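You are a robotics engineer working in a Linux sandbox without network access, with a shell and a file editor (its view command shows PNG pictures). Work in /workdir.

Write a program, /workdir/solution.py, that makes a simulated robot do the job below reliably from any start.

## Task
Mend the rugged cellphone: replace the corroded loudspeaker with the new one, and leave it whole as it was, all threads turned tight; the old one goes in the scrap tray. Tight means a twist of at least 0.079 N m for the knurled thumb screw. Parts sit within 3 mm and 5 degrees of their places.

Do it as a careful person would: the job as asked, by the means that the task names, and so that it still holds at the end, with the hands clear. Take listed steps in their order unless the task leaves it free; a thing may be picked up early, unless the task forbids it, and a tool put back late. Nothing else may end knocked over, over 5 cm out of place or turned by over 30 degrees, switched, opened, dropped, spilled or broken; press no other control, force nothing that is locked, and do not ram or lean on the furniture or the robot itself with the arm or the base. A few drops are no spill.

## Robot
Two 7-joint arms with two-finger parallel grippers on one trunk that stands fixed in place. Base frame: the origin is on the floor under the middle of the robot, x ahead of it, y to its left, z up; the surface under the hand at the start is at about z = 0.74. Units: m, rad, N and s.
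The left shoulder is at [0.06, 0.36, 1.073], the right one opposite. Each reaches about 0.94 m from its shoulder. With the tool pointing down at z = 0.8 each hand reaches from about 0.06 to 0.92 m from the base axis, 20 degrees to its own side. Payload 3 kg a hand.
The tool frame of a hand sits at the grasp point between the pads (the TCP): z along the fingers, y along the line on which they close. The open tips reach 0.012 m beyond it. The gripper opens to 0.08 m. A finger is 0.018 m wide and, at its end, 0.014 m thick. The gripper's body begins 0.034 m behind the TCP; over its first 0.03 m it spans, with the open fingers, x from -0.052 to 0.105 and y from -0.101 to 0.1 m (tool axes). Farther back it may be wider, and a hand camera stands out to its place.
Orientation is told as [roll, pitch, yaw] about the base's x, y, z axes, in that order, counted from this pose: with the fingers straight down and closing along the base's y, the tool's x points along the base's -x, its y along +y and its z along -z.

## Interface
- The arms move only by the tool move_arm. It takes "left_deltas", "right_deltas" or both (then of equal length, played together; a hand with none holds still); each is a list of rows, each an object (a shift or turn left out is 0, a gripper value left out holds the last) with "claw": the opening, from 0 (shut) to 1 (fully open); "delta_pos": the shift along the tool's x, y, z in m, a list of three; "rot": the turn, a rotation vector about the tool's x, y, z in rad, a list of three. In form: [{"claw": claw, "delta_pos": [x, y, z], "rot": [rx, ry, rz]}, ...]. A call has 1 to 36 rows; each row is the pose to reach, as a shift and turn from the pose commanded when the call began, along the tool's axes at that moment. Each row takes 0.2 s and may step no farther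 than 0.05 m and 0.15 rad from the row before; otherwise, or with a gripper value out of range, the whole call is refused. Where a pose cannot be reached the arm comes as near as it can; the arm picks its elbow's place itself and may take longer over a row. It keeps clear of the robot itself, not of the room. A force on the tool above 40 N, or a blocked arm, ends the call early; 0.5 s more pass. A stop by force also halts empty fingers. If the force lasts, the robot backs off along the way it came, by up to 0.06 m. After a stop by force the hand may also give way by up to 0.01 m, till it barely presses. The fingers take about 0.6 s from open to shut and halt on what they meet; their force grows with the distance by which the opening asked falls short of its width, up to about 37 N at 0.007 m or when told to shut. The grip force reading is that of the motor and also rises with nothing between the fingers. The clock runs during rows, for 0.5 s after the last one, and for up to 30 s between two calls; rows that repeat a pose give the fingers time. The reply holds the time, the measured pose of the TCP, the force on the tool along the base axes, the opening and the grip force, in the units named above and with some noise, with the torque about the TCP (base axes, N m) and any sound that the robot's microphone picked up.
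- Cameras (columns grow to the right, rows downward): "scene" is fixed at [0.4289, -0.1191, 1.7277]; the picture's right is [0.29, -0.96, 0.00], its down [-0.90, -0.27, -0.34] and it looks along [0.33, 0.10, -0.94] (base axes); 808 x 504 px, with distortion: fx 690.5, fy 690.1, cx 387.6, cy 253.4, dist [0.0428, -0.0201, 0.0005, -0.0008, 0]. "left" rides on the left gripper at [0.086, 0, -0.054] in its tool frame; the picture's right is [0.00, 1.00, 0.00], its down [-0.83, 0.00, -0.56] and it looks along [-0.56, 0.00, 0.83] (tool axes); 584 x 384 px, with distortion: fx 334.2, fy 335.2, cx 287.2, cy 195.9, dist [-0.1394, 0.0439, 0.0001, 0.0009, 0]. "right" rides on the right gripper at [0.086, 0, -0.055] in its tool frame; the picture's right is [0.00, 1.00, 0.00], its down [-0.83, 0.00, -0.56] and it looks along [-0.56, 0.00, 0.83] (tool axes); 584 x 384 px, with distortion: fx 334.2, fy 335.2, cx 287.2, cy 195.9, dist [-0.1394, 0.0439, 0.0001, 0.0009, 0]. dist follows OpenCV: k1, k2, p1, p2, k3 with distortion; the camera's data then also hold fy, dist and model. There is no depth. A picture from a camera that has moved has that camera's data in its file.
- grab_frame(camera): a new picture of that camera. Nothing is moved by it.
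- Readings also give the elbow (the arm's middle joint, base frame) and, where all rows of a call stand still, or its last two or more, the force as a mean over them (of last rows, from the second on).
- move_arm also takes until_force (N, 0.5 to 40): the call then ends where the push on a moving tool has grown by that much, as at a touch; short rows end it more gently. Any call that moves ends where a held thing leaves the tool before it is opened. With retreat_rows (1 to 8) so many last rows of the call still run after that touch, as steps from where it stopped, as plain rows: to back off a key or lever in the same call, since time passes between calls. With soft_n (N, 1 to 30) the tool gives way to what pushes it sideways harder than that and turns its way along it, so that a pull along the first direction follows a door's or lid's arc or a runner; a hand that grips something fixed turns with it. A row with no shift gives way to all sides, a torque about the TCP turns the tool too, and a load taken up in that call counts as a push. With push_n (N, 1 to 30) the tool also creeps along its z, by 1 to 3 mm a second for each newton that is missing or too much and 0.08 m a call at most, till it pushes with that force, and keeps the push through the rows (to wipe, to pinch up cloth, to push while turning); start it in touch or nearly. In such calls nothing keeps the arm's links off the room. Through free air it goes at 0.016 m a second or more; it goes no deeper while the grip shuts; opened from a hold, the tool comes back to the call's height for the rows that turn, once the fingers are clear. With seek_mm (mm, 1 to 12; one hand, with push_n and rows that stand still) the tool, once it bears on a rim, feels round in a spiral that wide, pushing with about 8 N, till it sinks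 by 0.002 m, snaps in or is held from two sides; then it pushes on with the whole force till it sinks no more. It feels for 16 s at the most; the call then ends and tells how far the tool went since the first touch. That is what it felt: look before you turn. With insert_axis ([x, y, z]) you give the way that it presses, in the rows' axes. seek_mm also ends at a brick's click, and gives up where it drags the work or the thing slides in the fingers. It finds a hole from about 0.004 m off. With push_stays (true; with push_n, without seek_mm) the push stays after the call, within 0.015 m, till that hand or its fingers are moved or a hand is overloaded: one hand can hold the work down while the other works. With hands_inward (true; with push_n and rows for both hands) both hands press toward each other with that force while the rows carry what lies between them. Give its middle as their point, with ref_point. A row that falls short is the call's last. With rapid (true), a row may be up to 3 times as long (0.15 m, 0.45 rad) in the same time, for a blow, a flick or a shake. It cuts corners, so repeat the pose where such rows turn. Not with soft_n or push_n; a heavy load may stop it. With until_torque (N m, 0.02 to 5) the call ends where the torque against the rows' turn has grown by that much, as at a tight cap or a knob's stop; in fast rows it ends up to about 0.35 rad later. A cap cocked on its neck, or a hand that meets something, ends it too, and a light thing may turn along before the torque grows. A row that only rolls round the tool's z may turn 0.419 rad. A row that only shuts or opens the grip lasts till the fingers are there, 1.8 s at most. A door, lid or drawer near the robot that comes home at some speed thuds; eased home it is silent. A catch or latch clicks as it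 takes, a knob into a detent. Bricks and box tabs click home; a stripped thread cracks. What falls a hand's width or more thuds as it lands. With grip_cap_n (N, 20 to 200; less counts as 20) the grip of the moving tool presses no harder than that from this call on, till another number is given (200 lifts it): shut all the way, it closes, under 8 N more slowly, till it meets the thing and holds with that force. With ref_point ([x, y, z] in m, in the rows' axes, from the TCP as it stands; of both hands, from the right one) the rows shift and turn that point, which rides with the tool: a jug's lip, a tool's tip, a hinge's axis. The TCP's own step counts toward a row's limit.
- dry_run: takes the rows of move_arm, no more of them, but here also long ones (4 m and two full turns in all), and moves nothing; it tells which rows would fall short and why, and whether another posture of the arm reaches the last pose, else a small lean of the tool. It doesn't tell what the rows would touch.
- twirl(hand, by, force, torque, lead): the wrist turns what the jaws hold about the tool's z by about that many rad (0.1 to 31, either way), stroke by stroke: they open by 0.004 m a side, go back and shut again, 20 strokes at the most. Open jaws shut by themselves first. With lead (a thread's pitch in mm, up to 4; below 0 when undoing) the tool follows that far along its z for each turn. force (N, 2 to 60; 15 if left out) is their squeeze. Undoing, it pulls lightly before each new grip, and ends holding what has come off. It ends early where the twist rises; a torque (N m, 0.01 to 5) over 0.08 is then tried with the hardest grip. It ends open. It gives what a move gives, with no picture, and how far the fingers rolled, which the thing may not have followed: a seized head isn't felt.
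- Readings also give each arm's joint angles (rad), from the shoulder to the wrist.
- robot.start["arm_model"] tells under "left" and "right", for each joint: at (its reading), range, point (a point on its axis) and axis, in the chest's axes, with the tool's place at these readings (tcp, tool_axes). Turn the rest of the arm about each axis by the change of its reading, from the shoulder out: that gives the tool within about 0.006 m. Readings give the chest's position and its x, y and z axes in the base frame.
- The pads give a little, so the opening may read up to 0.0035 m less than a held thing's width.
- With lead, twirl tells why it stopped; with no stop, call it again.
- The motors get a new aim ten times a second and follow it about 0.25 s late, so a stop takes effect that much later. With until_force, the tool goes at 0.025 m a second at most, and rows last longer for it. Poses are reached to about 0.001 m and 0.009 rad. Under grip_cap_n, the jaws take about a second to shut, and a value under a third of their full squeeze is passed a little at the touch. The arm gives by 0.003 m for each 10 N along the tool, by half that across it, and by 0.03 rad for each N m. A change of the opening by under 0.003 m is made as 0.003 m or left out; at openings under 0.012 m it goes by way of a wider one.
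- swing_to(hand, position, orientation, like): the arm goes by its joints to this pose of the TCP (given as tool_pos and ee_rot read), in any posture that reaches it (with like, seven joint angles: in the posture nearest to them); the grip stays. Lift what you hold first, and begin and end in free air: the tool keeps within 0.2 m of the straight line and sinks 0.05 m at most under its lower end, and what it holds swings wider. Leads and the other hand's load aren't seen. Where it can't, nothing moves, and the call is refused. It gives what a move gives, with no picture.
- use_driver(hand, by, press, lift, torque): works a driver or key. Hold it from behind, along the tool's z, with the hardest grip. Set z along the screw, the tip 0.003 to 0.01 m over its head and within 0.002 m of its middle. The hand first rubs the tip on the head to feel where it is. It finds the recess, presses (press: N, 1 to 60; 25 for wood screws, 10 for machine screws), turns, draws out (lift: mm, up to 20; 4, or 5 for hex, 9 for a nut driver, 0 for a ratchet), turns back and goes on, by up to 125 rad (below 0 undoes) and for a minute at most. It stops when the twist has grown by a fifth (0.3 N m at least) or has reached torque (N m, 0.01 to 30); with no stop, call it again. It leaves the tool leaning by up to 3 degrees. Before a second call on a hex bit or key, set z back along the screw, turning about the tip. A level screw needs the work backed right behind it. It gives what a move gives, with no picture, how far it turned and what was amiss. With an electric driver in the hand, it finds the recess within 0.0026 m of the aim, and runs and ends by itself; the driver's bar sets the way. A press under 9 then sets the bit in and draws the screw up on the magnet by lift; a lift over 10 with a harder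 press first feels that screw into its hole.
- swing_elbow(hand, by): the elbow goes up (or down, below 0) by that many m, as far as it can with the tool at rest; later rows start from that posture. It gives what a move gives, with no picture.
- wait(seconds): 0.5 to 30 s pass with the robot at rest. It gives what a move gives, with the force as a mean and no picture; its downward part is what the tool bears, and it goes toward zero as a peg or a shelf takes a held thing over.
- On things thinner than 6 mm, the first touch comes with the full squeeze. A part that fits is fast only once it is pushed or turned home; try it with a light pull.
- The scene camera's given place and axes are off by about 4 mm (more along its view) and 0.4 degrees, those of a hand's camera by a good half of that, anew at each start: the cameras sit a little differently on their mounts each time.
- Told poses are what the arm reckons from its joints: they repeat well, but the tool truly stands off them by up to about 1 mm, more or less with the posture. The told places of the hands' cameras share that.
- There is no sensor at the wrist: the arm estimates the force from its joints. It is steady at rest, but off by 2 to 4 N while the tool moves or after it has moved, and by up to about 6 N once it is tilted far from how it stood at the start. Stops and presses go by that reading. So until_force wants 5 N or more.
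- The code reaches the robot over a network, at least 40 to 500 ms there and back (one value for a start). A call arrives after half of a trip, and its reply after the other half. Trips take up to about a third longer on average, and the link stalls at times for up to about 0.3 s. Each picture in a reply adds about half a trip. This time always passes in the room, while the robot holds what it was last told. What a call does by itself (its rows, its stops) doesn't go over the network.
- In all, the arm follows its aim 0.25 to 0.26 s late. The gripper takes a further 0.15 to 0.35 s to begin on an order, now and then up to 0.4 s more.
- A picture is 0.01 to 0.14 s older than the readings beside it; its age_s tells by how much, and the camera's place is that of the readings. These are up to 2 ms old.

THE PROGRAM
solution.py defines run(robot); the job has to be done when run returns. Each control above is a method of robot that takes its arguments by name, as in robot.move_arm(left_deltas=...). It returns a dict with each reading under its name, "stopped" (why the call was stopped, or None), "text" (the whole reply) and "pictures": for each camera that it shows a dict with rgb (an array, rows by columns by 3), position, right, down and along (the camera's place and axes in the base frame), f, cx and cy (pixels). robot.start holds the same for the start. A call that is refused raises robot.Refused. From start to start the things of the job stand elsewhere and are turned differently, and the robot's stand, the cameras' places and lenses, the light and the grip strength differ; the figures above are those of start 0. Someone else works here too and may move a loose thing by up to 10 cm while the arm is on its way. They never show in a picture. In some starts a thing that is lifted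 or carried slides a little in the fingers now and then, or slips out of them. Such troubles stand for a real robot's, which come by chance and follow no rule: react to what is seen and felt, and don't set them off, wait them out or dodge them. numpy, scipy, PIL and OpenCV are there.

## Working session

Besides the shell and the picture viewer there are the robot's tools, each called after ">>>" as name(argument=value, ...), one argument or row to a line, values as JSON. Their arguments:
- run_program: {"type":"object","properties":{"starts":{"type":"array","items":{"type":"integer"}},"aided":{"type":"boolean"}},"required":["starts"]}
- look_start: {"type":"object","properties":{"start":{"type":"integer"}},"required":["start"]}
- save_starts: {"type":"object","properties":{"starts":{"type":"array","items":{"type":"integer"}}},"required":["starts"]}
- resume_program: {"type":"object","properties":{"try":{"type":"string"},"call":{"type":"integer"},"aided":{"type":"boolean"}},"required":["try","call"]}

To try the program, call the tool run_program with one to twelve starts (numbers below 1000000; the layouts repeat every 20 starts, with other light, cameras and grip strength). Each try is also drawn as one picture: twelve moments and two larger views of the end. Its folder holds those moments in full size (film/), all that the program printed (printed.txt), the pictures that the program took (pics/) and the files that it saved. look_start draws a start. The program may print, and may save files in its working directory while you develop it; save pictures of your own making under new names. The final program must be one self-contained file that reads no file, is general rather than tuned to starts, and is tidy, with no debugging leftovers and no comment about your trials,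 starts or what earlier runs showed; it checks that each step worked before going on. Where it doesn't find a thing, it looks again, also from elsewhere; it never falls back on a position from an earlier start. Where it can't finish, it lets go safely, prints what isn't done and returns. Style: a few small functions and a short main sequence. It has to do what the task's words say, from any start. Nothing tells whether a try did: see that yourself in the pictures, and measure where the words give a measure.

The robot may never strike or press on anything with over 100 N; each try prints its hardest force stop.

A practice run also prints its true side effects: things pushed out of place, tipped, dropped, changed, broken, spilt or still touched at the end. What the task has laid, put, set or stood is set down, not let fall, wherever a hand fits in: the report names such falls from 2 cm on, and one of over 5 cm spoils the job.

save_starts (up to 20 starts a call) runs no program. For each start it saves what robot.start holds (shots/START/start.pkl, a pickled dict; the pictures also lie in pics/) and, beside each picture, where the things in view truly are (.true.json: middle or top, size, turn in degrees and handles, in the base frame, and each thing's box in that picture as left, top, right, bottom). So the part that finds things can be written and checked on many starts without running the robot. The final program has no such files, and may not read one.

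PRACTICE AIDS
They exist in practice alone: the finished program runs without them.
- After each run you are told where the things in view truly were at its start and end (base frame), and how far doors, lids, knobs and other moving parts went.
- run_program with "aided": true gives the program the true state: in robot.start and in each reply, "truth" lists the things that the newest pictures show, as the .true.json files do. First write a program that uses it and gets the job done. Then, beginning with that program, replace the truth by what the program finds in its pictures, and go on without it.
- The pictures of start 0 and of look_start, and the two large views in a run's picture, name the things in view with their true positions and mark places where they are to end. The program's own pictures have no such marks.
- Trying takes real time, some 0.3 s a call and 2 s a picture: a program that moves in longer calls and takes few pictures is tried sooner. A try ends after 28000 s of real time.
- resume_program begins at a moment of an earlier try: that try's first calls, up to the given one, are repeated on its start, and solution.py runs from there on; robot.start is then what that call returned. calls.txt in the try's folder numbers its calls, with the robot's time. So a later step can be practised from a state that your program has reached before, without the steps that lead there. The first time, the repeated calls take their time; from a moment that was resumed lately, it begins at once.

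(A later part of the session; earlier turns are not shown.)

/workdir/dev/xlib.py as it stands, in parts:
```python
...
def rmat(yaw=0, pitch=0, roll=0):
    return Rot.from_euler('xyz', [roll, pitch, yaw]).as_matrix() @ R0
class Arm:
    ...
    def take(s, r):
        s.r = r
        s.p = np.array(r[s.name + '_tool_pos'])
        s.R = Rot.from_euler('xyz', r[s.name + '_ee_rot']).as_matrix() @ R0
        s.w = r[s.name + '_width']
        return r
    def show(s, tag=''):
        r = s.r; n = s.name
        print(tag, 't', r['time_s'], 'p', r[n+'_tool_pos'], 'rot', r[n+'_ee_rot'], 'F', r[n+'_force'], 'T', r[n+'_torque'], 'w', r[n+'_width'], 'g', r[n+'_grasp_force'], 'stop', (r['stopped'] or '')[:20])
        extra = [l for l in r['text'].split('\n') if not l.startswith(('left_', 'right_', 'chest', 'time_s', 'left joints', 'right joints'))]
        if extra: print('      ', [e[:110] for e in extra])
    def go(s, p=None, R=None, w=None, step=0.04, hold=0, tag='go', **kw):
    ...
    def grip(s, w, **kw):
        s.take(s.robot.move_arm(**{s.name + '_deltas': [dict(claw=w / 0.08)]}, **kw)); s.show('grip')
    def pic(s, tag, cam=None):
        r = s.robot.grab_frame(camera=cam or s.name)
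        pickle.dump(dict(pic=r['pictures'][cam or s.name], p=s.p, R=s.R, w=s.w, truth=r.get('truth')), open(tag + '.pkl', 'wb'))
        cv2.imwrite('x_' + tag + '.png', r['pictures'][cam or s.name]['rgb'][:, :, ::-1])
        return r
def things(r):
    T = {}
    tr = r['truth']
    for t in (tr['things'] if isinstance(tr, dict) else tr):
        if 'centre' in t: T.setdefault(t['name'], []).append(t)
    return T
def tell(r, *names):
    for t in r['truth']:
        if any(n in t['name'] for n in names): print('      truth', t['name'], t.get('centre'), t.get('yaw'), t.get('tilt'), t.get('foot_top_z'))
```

```bash
cd /workdir; R=runs/007_start4; cut -c1-150 $R/printed.txt | grep -v "0.687, 0.286" | head -80 | grep -v "^left_\|^right_\|^chest"; tail -n 40 $R/calls.txt | tr '\n' ';'; grep twirl runs/003_start4/printed.txt -A1 | tail -n 8 | cut -c1-200
```

```text
go t 583.4 p [0.6873, 0.3337, 0.8197] rot [-0.005, -0.003, 0.002] F [1.5, 0.2, -0.4] T [0.01, 0.2, 0.22] w 0.0302 g 0.1 stop 
go t 585.1 p [0.6865, 0.3336, 0.7671] rot [0.005, -0.002, 0.0] F [0.7, 0.5, -1.4] T [-0.03, 0.13, 0.07] w 0.0302 g 0.1 stop 
grip t 586.5 p [0.6864, 0.3336, 0.7671] rot [0.005, -0.002, 0.0] F [0.8, 0.4, -1.4] T [-0.03, 0.14, 0.06] w 0.0147 g 36.9 stop 
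      truth knurled thumb screw [0.687, 0.334, 0.753] -99.0 3 [0.744, 0.763]
go t 587.6 p [0.687, 0.3346, 0.8169] rot [0.005, 0.0, 0.0] F [0.0, -0.7, -1.3] T [0.08, 0.01, -0.01] w 0.0147 g 36.7 stop 
      truth knurled thumb screw [0.688, 0.335, 0.803] -99.0 3 [0.794, 0.813]
go t 589.7 p [0.6077, 0.1652, 0.8184] rot [-0.002, 0.002, -0.005] F [1.6, 0.1, -1.8] T [0.11, 0.33, 0.21] w 0.0147 g 36.9 stop 
go t 590.8 p [0.6076, 0.1645, 0.8077] rot [-0.002, 0.002, 0.003] F [0.7, 0.6, -0.6] T [0.02, 0.48, -0.01] w 0.0147 g 37.1 stop 
      truth knurled thumb screw [0.608, 0.165, 0.794] -99.0 3 [0.784, 0.804]
go t 593.2 p [0.6077, 0.1649, 0.8] rot [-0.004, 0.0, 0.003] F [1.6, -0.3, -0.2] T [0.12, 0.38, 0.15] w 0.0147 g 36.7 stop stopped in row 7 (le
       ['stopped in row 7 (left hand): the force on the tool changed by as much as was asked; the commanded pose now li']
      truth knurled thumb screw [0.608, 0.165, 0.787] -99.0 0 [0.778, 0.796]
twirl t 655.6 p [0.6076, 0.1652, 0.8] rot [-0.007, 0.004, 2.081] F [1.1, -0.7, -1.5] T [0.07, 0.16, -0.05] w 0.0248 g 0.0 stop 
       ['fingers rolled: 19.897', 'strokes: 7']
      truth knurled thumb screw [0.608, 0.165, 0.784] -160.0 0 [0.775, 0.793]
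twirl t 715.6 p [0.6078, 0.1646, 0.7996] rot [-0.002, 0.014, 2.072] F [2.5, 0.5, -1.1] T [-0.16, 0.3, -0.12] w 0.0248 g 0.0 stop 
       ['fingers rolled: 15.708', 'strokes: 6']
      truth knurled thumb screw [0.608, 0.165, 0.783] 19.0 0 [0.774, 0.792]
twirl t 748.1 p [0.6075, 0.1641, 0.7992] rot [0.002, 0.0, -2.288] F [1.7, -0.6, -1.2] T [0.14, 0.19, -0.05] w 0.0241 g 0.0 stop the twist at the wri
       ['fingers rolled: 1.937', 'strokes: 4', 'stopped: the twist at the wrist rose to the torque asked for']
      truth knurled thumb screw [0.608, 0.165, 0.782] -114.0 0 [0.773, 0.791]
time_s: 748.1
fingers rolled: 1.937
strokes: 4
stopped: the twist at the wrist rose to the torque asked for
grip t 749.8 p [0.6074, 0.1642, 0.7992] rot [0.002, 0.0, -2.288] F [1.4, -0.4, -1.2] T [0.16, 0.19, -0.06] w 0.0141 g 37.3 stop 
wait t 751.5 p [0.6075, 0.1642, 0.7993] rot [0.002, 0.0, -2.288] F [1.5, -0.3, -1.3] T [0.15, 0.17, -0.05] w 0.0141 g 37.7 stop 
turn t 752.9 p [0.6075, 0.1642, 0.7993] rot [0.002, 0.0, -2.295] F [1.9, 0.2, -1.4] T [0.09, 0.16, -0.04] w 0.0141 g 37.4 stop 
      truth knurled thumb screw [0.608, 0.165, 0.782] -115.0 0 [0.773, 0.791]
turn t 754.2 p [0.6076, 0.1642, 0.7992] rot [0.002, 0.001, -2.307] F [2.0, -0.1, -0.3] T [0.04, 0.07, 0.01] w 0.0141 g 37.1 stop 
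      truth knurled thumb screw [0.608, 0.165, 0.782] -115.0 0 [0.773, 0.791]
turn t 755.5 p [0.6076, 0.1642, 0.7993] rot [0.002, 0.002, -2.314] F [2.0, 0.4, -0.3] T [0.05, 0.18, -0.06] w 0.0141 g 37.1 stop 
      truth knurled thumb screw [0.608, 0.165, 0.782] -116.0 0 [0.773, 0.791]
turn t 756.9 p [0.6077, 0.1642, 0.7993] rot [0.001, 0.0, -2.327] F [1.6, 0.9, -0.6] T [0.04, 0.14, -0.04] w 0.0141 g 36.7 stop 
      truth knurled thumb screw [0.608, 0.165, 0.782] -116.0 0 [0.773, 0.791]
turn t 758.2 p [0.6076, 0.1644, 0.7993] rot [0.002, 0.0, -2.339] F [1.4, 1.2, -0.9] T [0.05, 0.22, -0.05] w 0.0141 g 36.8 stop 
      truth knurled thumb screw [0.608, 0.165, 0.782] -117.0 0 [0.773, 0.791]
turn t 759.5 p [0.6076, 0.1644, 0.7993] rot [0.002, 0.0, -2.347] F [1.3, 0.7, -1.1] T [0.05, 0.22, -0.03] w 0.0141 g 36.6 stop 
      truth knurled thumb screw [0.608, 0.165, 0.782] -117.0 0 [0.773, 0.791]
grip t 760.6 p [0.6076, 0.1644, 0.7993] rot [0.002, 0.0, -2.347] F [1.8, 0.3, -1.7] T [0.04, 0.18, -0.05] w 0.03 g 0.1 stop 
wait t 762.4 p [0.6076, 0.1644, 0.7993] rot [0.002, 0.0, -2.347] F [1.8, 0.4, -1.6] T [0.03, 0.19, -0.04] w 0.03 g 0.1 stop 
go t 763.5 p [0.6074, 0.1643, 0.8385] rot [0.002, 0.0, -2.347] F [1.9, 0.4, -1.3] T [0.09, 0.31, 0.11] w 0.03 g 0.0 stop 
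go t 767.6 p [0.6874, 0.2855, 0.8208] rot [-0.002, -0.002, 0.0] F [0.8, -0.6, -0.6] T [0.07, 0.11, -0.01] w 0.03 g 0.0 stop 
go t 769.3 p [0.6871, 0.2867, 0.7671] rot [-0.002, -0.002, -0.004] F [1.7, -0.6, -0.2] T [-0.03, 0.3, -0.07] w 0.03 g 0.1 stop 
grip t 770.6 p [0.6871, 0.2866, 0.7671] rot [-0.002, -0.002, -0.004] F [1.9, -0.6, -0.2] T [-0.04, 0.31, -0.06] w 0.0147 g 36.7 stop 
      truth knurled thumb screw [0.608, 0.165, 0.782] -117.0 0 [0.773, 0.791]
      truth knurled thumb screw [0.608, 0.165, 0.782] -117.0 0 [0.773, 0.791]
go t 774.2 p [0.6088, 0.0544, 0.8178] rot [0.005, 0.0, -0.002] F [2.6, 0.7, -1.3] T [0.04, 0.33, 0.01] w 0.0147 g 37.4 stop 
go t 775.3 p [0.6079, 0.0555, 0.8069] rot [0.004, 0.0, 0.007] F [1.6, -1.6, 1.1] T [0.35, 0.24, -0.09] w 0.0147 g 36.8 stop 
      truth knurled thumb screw [0.608, 0.165, 0.782] -117.0 0 [0.773, 0.791]
      truth knurled thumb screw [0.608, 0.055, 0.794] -103.0 4 [0.784, 0.803]
go t 777.7 p [0.6081, 0.0547, 0.8003] rot [-0.002, 0.0, -0.003] F [-0.4, -0.2, -0.3] T [0.27, 0.07, 0.2] w 0.0147 g 36.8 stop stopped in row 6 (le
       ['stopped in row 6 (left hand): the force on the tool changed by as much as was asked; the commanded pose now li']
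      truth knurled thumb screw [0.608, 0.165, 0.782] -117.0 0 [0.773, 0.791]
      truth knurled thumb screw [0.608, 0.055, 0.787] -103.0 0 [0.778, 0.796]
twirl t 844.2 p [0.6076, 0.0549, 0.8002] rot [-0.009, 0.003, 1.904] F [1.5, 0.2, -0.4] T [0.01, 0.22, -0.06] w 0.0248 g 0.1 stop 
       ['fingers rolled: 20.071', 'strokes: 7']
      truth knurled thumb screw [0.608, 0.165, 0.782] -117.0 0 [0.773, 0.791]
      truth knurled thumb screw [0.608, 0.055, 0.784] -172.0 0 [0.775, 0.793]
twirl t 906.0 p [0.6076, 0.0549, 0.7998] rot [-0.014, 0.009, 1.895] F [1.2, 2.1, 1.4] T [-0.13, 0.15, -0.07] w 0.0248 g 0.0 stop 
175 583.4 s move_arm;176 583.7 s grab_frame;177 585.1 s move_arm;178 586.5 s move_arm;179 587.6 s move_arm;180 587.8 s grab_frame;181 589.7 s move_arm;182 590.8 s move_arm;183 591.0 s grab_frame;184 593.2 s move_arm;185 655.6 s twirl;186 715.6 s twirl;187 748.1 s twirl;188 748.3 s grab_frame;189 749.8 s move_arm;190 751.5 s wait;191 752.9 s move_arm;192 754.2 s move_arm;193 755.5 s move_arm;194 756.9 s move_arm;195 758.2 s move_arm;196 759.5 s move_arm;197 760.6 s move_arm;198 762.4 s wait;199 763.5 s move_arm;200 767.6 s move_arm;201 767.9 s grab_frame;202 769.3 s move_arm;203 770.6 s move_arm;204 771.7 s move_arm;205 772.0 s grab_frame;206 774.2 s move_arm;207 775.3 s move_arm;208 775.5 s grab_frame;209 777.7 s move_arm;210 844.2 s twirl;211 906.0 s twirl;212 931.4 s twirl;213 931.7 s grab_frame;214 932.9 s move_arm;twirl t 271.0 p [0.6074, 0.0549, 0.7972] rot [-0.005, 0.005, 1.756] F [1.2, 0.4, -0.6] T [0.13, 0.23, 0.1] w 0.025 g 0.0 stop None pics []
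       ['fingers rolled: -14.312', 'strokes: 6']
--
twirl t 333.8 p [0.6073, 0.0557, 0.7994] rot [0.0, 0.007, 1.766] F [2.3, -0.4, -0.9] T [0.08, 0.13, 0.27] w 0.0248 g 0.0 stop None pics []
       ['fingers rolled: -12.566', 'strokes: 5']
--
twirl t 393.0 p [0.6072, 0.0561, 0.8051] rot [-0.005, 0.002, 1.768] F [1.8, 0.1, 0.3] T [0.03, 0.26, 0.08] w 0.0151 g 17.3 stop it has come off its thread and is still held pics []
       ['fingers rolled: -12.566', 'strokes: 5', 'stopped: it has come off its thread and is still held']
```

```bash
cd /workdir; cat > dev/e7.py <<'EOF'
def run(robot):
    L = Arm(robot, 'left')
    L.go([0.608, 0.165, 0.7945], hold=1)
    L.grip(0)
    L.take(robot.wait(seconds=1)); L.show('wait')
    for j in range(30):
        L.take(robot.move_arm(left_deltas=[dict(rot=[0, 0, 0.05])]))
        a = L.r['left_torque']; s = [t for t in L.r['truth'] if 'thumb' in t['name']][0]
        ex = [l for l in L.r['text'].split('\n') if not l.startswith(('left', 'right', 'chest', 'time_s'))]
        msg = ''
        if j % 2 == 1:
            L.take(robot.wait(seconds=0.5)); b = L.r['left_torque'][2]
            L.take(robot.move_arm(left_deltas=[dict(claw=0.3)])); c = L.r['left_torque'][2]
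            L.take(robot.move_arm(left_deltas=[dict(claw=0)])); d = L.r['left_torque'][2]
            msg = f'wait {b} open {c} shut {d}'
        print(j, 'tool', round(np.degrees(L.r['left_ee_rot'][2]), 1), 'screw', s['yaw'], s['centre'], 'Tz', a[2], msg, ex)
    L.grip(0.03)
    L.go(L.p + [0, 0, 0.04])
EOF
cat dev/xlib.py dev/e7.py > solution.py
```

```text
(no output)
```

>>> resume_program(
  try="007_start4",
  call=187,
  aided=true,
)

```text
start 4: the program ran to its end; ended at 841 s after 80 calls; force stops 0; side effects: none; picture: runs/008_start4/film.png
truly, at the start (base frame, m): new loudspeaker middle [0.694, -0.059, 0.755], turned -105.0 degrees; yellow rear shell middle [0.608, 0.11, 0.771], turned -90.0 degrees; knurled thumb screw middle [0.608, 0.165, 0.782], turned -90.0 degrees; knurled thumb screw middle [0.608, 0.055, 0.782], turned -90.0 degrees; scrap tray top [0.538, -0.13, 0.744], turned -90.0 degrees; rugged cellphone middle [0.608, 0.11, 0.766], turned -90.0 degrees; scrap tray middle [0.538, -0.13, 0.751], turned -90.0 degrees; screw stand middle [0.688, 0.31, 0.746], turned -90.0 degrees; spare part rest middle [0.694, -0.059, 0.746], turned -105.0 degrees; leaflet middle [0.897, 0.101, 0.873], turned -82.0 degrees
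truly, at the end (base frame, m): yellow rear shell middle [0.608, 0.11, 0.771], turned -90.0 degrees; corroded loudspeaker middle [0.538, -0.13, 0.747], turned -58.0 degrees; scrap tray top [0.538, -0.13, 0.744], turned -90.0 degrees; rugged cellphone middle [0.608, 0.11, 0.766], turned -90.0 degrees; spare part rest middle [0.694, -0.059, 0.746], turned -105.0 degrees; leaflet middle [0.897, 0.101, 0.873], turned -82.0 degrees; scrap tray middle [0.538, -0.13, 0.751], turned -90.0 degrees
4.0 [0.687, 0.286, 0.753] Tz 0.03  []
1 tool -137.0 screw -104.0 [0.687, 0.286, 0.753] Tz 0.03 wait -0.02 open -0.06 shut -0.06 []
2 tool -139.5 screw -104.0 [0.687, 0.286, 0.753] Tz 0.07  []
3 tool -142.6 screw -104.0 [0.687, 0.286, 0.753] Tz 0.07 wait 0.03 open -0.03 shut -0.03 []
4 tool -145.1 screw -104.0 [0.687, 0.286, 0.753] Tz -0.07  []
5 tool -148.1 screw -104.0 [0.687, 0.286, 0.753] Tz 0.1 wait 0.04 open -0.03 shut -0.03 []
6 tool -150.8 screw -104.0 [0.687, 0.286, 0.753] Tz 0.16  []
7 tool -153.9 screw -104.0 [0.687, 0.286, 0.753] Tz 0.27 wait 0.18 open 0.13 shut 0.13 []
8 tool -156.5 screw -104.0 [0.687, 0.286, 0.753] Tz 0.27  []
9 tool -159.6 screw -104.0 [0.687, 0.286, 0.753] Tz 0.32 wait 0.29 open 0.25 shut 0.24 []
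10 tool -162.5 screw -104.0 [0.687, 0.286, 0.753] Tz 0.26  []
11 tool -165.4 screw -104.0 [0.687, 0.286, 0.753] Tz 0.2 wait 0.18 open 0.13 shut 0.13 []
12 tool -167.9 screw -104.0 [0.687, 0.286, 0.753] Tz 0.23  []
13 tool -171.1 screw -104.0 [0.687, 0.286, 0.753] Tz 0.24 wait 0.21 open 0.14 shut 0.13 []
14 tool -173.8 screw -104.0 [0.687, 0.286, 0.753] Tz 0.3  []
15 tool -176.7 screw -104.0 [0.687, 0.286, 0.753] Tz 0.36 wait 0.33 open 0.26 shut 0.27 []
16 tool -179.7 screw -104.0 [0.687, 0.286, 0.753] Tz 0.35  []
17 tool 177.6 screw -104.0 [0.687, 0.286, 0.753] Tz 0.41 wait 0.37 open 0.3 shut 0.3 []
18 tool 174.8 screw -104.0 [0.687, 0.286, 0.753] Tz 0.24  []
19 tool 171.5 screw -104.0 [0.687, 0.286, 0.753] Tz 0.29 wait 0.24 open 0.18 shut 0.18 []
20 tool 169.2 screw -104.0 [0.687, 0.286, 0.753] Tz 0.22  []
21 tool 166.0 screw -104.0 [0.687, 0.286, 0.753] Tz 0.18 wait 0.16 open 0.1 shut 0.14 []
22 tool 163.4 screw -104.0 [0.687, 0.286, 0.753] Tz 0.18  []
23 tool 160.0 screw -104.0 [0.687, 0.286, 0.753] Tz 0.16 wait 0.14 open 0.04 shut 0.03 []
24 tool 157.5 screw -104.0 [0.687, 0.286, 0.753] Tz 0.14  []
25 tool 154.4 screw -104.0 [0.687, 0.286, 0.753] Tz 0.15 wait 0.13 open 0.07 shut 0.07 []
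26 tool 152.1 screw -104.0 [0.687, 0.286, 0.753] Tz 0.1  []
27 tool 148.9 screw -104.0 [0.687, 0.286, 0.753] Tz 0.14 wait 0.11 open 0.03 shut 0.03 []
28 tool 146.0 screw -104.0 [0.687, 0.286, 0.753] Tz 0.21  []
29 tool 142.9 screw -104.0 [0.687, 0.286, 0.753] Tz 0.13 wait 0.11 open 0.04 shut 0.04 []
grip t 839.4 p [0.6086, 0.1649, 0.7949] rot [0.0, 0.007, 2.494] F [2.5, 0.3, -0.4] T [0.02, 0.28, 0.04] w 0.0296 g 0.0 stop 
go t 840.5 p [0.6087, 0.1649, 0.8346] rot [0.0, 0.007, 2.496] F [2.0, 0.6, -1.7] T [-0.01, 0.21, -0.06] w 0.0296 g 0.0 stop
```

```bash
cd /workdir; cat > dev/e7.py <<'EOF'
def run(robot):
    L = Arm(robot, 'left')
    L.go([0.608, 0.165, 0.7945], hold=1); L.pic('a')
    def scr():
        return [(t['yaw'], t['centre'][2]) for t in L.r['truth'] if 'thumb' in t['name'] and abs(t['centre'][1] - 0.165) < 0.01]
    def tz(): return L.r['left_torque'][2]
    L.grip(0); print(scr())
    for step, n in [(0.05, 1)] * 5 + [(0.1, 2)] * 3 + [(0.2, 2)] * 2 + [(0.4, 1)] * 2:
        L.take(robot.move_arm(left_deltas=[dict(rot=[0, 0, step * (k + 1)]) for k in range(n)])); a = tz()
        ex = [l for l in L.r['text'].split('\n') if not l.startswith(('left', 'right', 'chest', 'time_s'))]
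        s1 = scr()
        L.take(robot.move_arm(left_deltas=[dict(claw=0.3)])); c = tz(); s2 = scr()
        L.take(robot.move_arm(left_deltas=[dict(claw=0)])); d = tz()
        print(step, n, 'tool', round(np.degrees(L.r['left_ee_rot'][2]), 1), 'screw', s1, s2, 'Tz', a, c, d, 'twist', round(a - c, 2), ex)
    L.grip(0.03)
    L.go(None, rmat(np.radians(-170)))
    L.go(None, rmat(np.radians(-10)))
    for tq in (0.12, 0.2, 0.3, 0.5):
        L.take(robot.twirl(hand='left', by=3, force=15, lead=0.7, torque=tq)); L.show('twirl'); print(tq, scr(), L.r['stopped'])
    L.go(L.p + [0, 0, 0.04])
EOF
cat dev/xlib.py dev/e7.py > solution.py
```

```text
(no output)
```

>>> resume_program(
  try="007_start4",
  call=187,
  aided=true,
)

```text
start 4: the program ran to its end; ended at 869 s after 47 calls; force stops 0; side effects: none; picture: runs/009_start4/film.png
truly, at the start (base frame, m): new loudspeaker middle [0.694, -0.059, 0.755], turned -105.0 degrees; yellow rear shell middle [0.608, 0.11, 0.771], turned -90.0 degrees; knurled thumb screw middle [0.608, 0.165, 0.782], turned -90.0 degrees; knurled thumb screw middle [0.608, 0.055, 0.782], turned -90.0 degrees; scrap tray top [0.538, -0.13, 0.744], turned -90.0 degrees; rugged cellphone middle [0.608, 0.11, 0.766], turned -90.0 degrees; scrap tray middle [0.538, -0.13, 0.751], turned -90.0 degrees; screw stand middle [0.688, 0.31, 0.746], turned -90.0 degrees; spare part rest middle [0.694, -0.059, 0.746], turned -105.0 degrees; leaflet middle [0.897, 0.101, 0.873], turned -82.0 degrees
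truly, at the end (base frame, m): yellow rear shell middle [0.608, 0.111, 0.771], turned -90.0 degrees; knurled thumb screw middle [0.608, 0.165, 0.782], turned -146.0 degrees; corroded loudspeaker middle [0.538, -0.13, 0.747], turned -58.0 degrees; scrap tray top [0.538, -0.13, 0.744], turned -90.0 degrees; rugged cellphone middle [0.608, 0.11, 0.766], turned -90.0 degrees; spare part rest middle [0.694, -0.059, 0.746], turned -105.0 degrees; leaflet middle [0.897, 0.101, 0.873], turned -82.0 degrees; scrap tray middle [0.538, -0.13, 0.751], turned -90.0 degrees
7.0, 0.782)] Tz 0.16 0.09 0.08 twist 0.07 []
0.05 1 tool -136.8 screw [(-120.0, 0.782)] [(-120.0, 0.782)] Tz 0.15 0.07 0.09 twist 0.08 []
0.05 1 tool -139.7 screw [(-122.0, 0.782)] [(-123.0, 0.782)] Tz 0.22 0.15 0.15 twist 0.07 []
0.05 1 tool -142.5 screw [(-125.0, 0.782)] [(-125.0, 0.782)] Tz 0.17 0.13 0.14 twist 0.04 []
0.05 1 tool -145.3 screw [(-127.0, 0.782)] [(-127.0, 0.782)] Tz 0.23 0.13 0.15 twist 0.1 []
0.1 2 tool -156.6 screw [(-128.0, 0.782)] [(-128.0, 0.782)] Tz -0.06 -0.11 -0.07 twist 0.05 []
0.1 2 tool -168.5 screw [(-131.0, 0.782)] [(-131.0, 0.782)] Tz 0.14 0.03 0.01 twist 0.11 []
0.1 2 tool -179.8 screw [(-136.0, 0.782)] [(-136.0, 0.782)] Tz 0.29 0.21 0.21 twist 0.08 []
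0.2 2 tool 157.3 screw [(-137.0, 0.782)] [(-137.0, 0.782)] Tz 0.02 -0.08 -0.08 twist 0.1 []
0.2 2 tool 134.3 screw [(-139.0, 0.782)] [(-139.0, 0.782)] Tz 0.15 0.05 0.05 twist 0.1 []
0.4 1 tool 111.6 screw [(-140.0, 0.782)] [(-140.0, 0.782)] Tz 0.19 0.2 0.2 twist -0.01 []
0.4 1 tool 88.5 screw [(-141.0, 0.782)] [(-141.0, 0.782)] Tz 0.07 0.11 0.12 twist -0.04 []
grip t 796.2 p [0.6081, 0.1646, 0.7948] rot [-0.004, -0.002, 1.544] F [0.6, -0.2, -0.6] T [0.17, 0.07, 0.12] w 0.0296 g 0.0 stop 
go t 799.5 p [0.6084, 0.1652, 0.7949] rot [0.0, -0.003, -2.963] F [1.0, 0.1, 0.1] T [-0.08, -0.01, 0.0] w 0.0296 g 0.0 stop 
go t 804.3 p [0.608, 0.165, 0.7945] rot [-0.003, -0.002, -0.171] F [1.2, -0.2, -0.4] T [-0.06, 0.22, 0.0] w 0.0296 g 0.0 stop 
twirl t 816.9 p [0.6082, 0.1652, 0.7945] rot [0.0, -0.002, -0.381] F [1.8, -0.9, -0.9] T [0.08, 0.49, 0.14] w 0.0252 g 0.0 stop the twist at the wri
       ['fingers rolled: 0.035', 'strokes: 2', 'stopped: the twist at the wrist rose to the torque asked for']
0.12 [(-141.0, 0.782)] the twist at the wrist rose to the torque asked for
twirl t 828.1 p [0.6087, 0.1652, 0.7945] rot [0.0, 0.005, 2.904] F [2.0, 0.4, -0.7] T [0.0, 0.2, -0.06] w 0.025 g 0.1 stop 
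       ['fingers rolled: 3.002', 'strokes: 2']
0.2 [(-143.0, 0.782)] None
twirl t 851.9 p [0.608, 0.1649, 0.7944] rot [0.0, 0.0, 3.046] F [2.7, -0.6, -1.5] T [0.06, 0.34, 0.13] w 0.025 g 0.0 stop 
       ['fingers rolled: 3.002', 'strokes: 3']
0.3 [(-145.0, 0.782)] None
twirl t 868.0 p [0.6083, 0.1642, 0.7949] rot [-0.003, 0.005, 2.133] F [1.0, 0.2, -0.2] T [0.03, -0.02, -0.12] w 0.0252 g 0.2 stop 
       ['fingers rolled: 3.002', 'strokes: 2']
0.5 [(-146.0, 0.782)] None
go t 869.1 p [0.6083, 0.1644, 0.8346] rot [-0.003, 0.005, 2.133] F [2.3, 0.8, 1.1] T [0.07, 0.3, -0.07] w 0.0252 g 0.0 stop
```

```bash
cd /workdir; cat > dev/e8.py <<'EOF'
def run(robot):
    L = Arm(robot, 'left'); A = Arm(robot, 'right')
    Arm.show = lambda s, tag='': None
    L.go([0.5, 0.22, 1.07], rmat(0)); L.pic('sl')
    A.take(L.r); A.go([0.5, -0.22, 1.07], rmat(0)); r = A.pic('sr')
    T0 = things(r); last = {}
    def watch(tag, r):
        for n, ts in things(r).items():
            if len(ts) > 1: continue
            c = np.array(ts[0]['centre'])
            if n in last and n != 'new loudspeaker' and np.linalg.norm(c - last[n]) > 0.003: print(tag, r['time_s'], 'MOVED', n, last[n], c, ts[0]['yaw'])
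            last[n] = c
    def rel(tag):
        watch(tag, A.r)
        t = things(A.r).get('new loudspeaker')
        ex = [l for l in A.r['text'].split('\n') if not l.startswith(('left', 'right', 'chest', 'time_s'))]
        if t: print(tag, A.r['time_s'], 'rel', np.round(1000 * A.R.T @ (t[0]['centre'] - A.p)), 'yaw', t[0]['yaw'], 'tilt', t[0]['tilt'], 'w', A.w, 'g', A.r['right_grasp_force'], [e[:90] for e in ex if 'in row' not in e or 'force on' not in e])
    watch('0', r)
    c = np.array(T0['rugged cellphone'][0]['centre']) if 'rugged cellphone' in T0 else np.array(things(L.r)['rugged cellphone'][0]['centre'])
    for k, (yaw, z) in enumerate([(0, 0.87), (-np.pi / 2, 0.84)]):
        L.go([c[0], c[1], z], rmat(yaw)); watch('L', L.pic(f'p{k}'))
    L.go([c[0] + 0.08, c[1] + 0.2, 0.80], rmat(0)); watch('L', L.pic('st'))
    L.go([0.5, 0.35, 1.0], rmat(0))
    for k in range(3):
        t = things(A.r)['new loudspeaker'][0]; s = np.array(t['centre']); N = rmat(np.radians(t['yaw'] + 180))
        A.go(s + [0, 0, 0.06], N, w=0.04); r = A.pic(f'n{k}'); watch('a', r)
        t = things(r)['new loudspeaker'][0]; s = np.array(t['centre']); N = rmat(np.radians(t['yaw'] + 180))
        A.go(s + [0, 0, 0.04], N)
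        A.go([s[0], s[1], t['foot_top_z'][0] + 0.0160], N, hold=1); rel('down')
        A.grip(0); rel('grip'); home = A.p.copy()
        A.go(home + [0, 0, 0.03]); rel('lift')
        A.go(home + [-0.03, -0.12, 0.04]); rel('carry'); A.pic(f'h{k}')
        A.go(home + [0, 0, 0.03]); rel('back')
        if A.w < 0.02: A.go(A.p + [0, 0, 0.08], w=0.08); A.pic('lost'); tell(A.r, 'new'); return
        A.go(home + [0, 0, -0.002], step=0.004, until_force=5); rel('put')
        A.grip(0.04); A.go(A.p + [0, 0, 0.06])
    t = [t for t in things(A.pic('z')).get('scrap tray', T0['scrap tray'])][0]
    A.go(np.array(t['centre']) + [0, 0, 0.08], rmat(0)); watch('tray', A.pic('tr'))
EOF
cat dev/xlib.py dev/e8.py > solution.py
```

```text
(no output)
```

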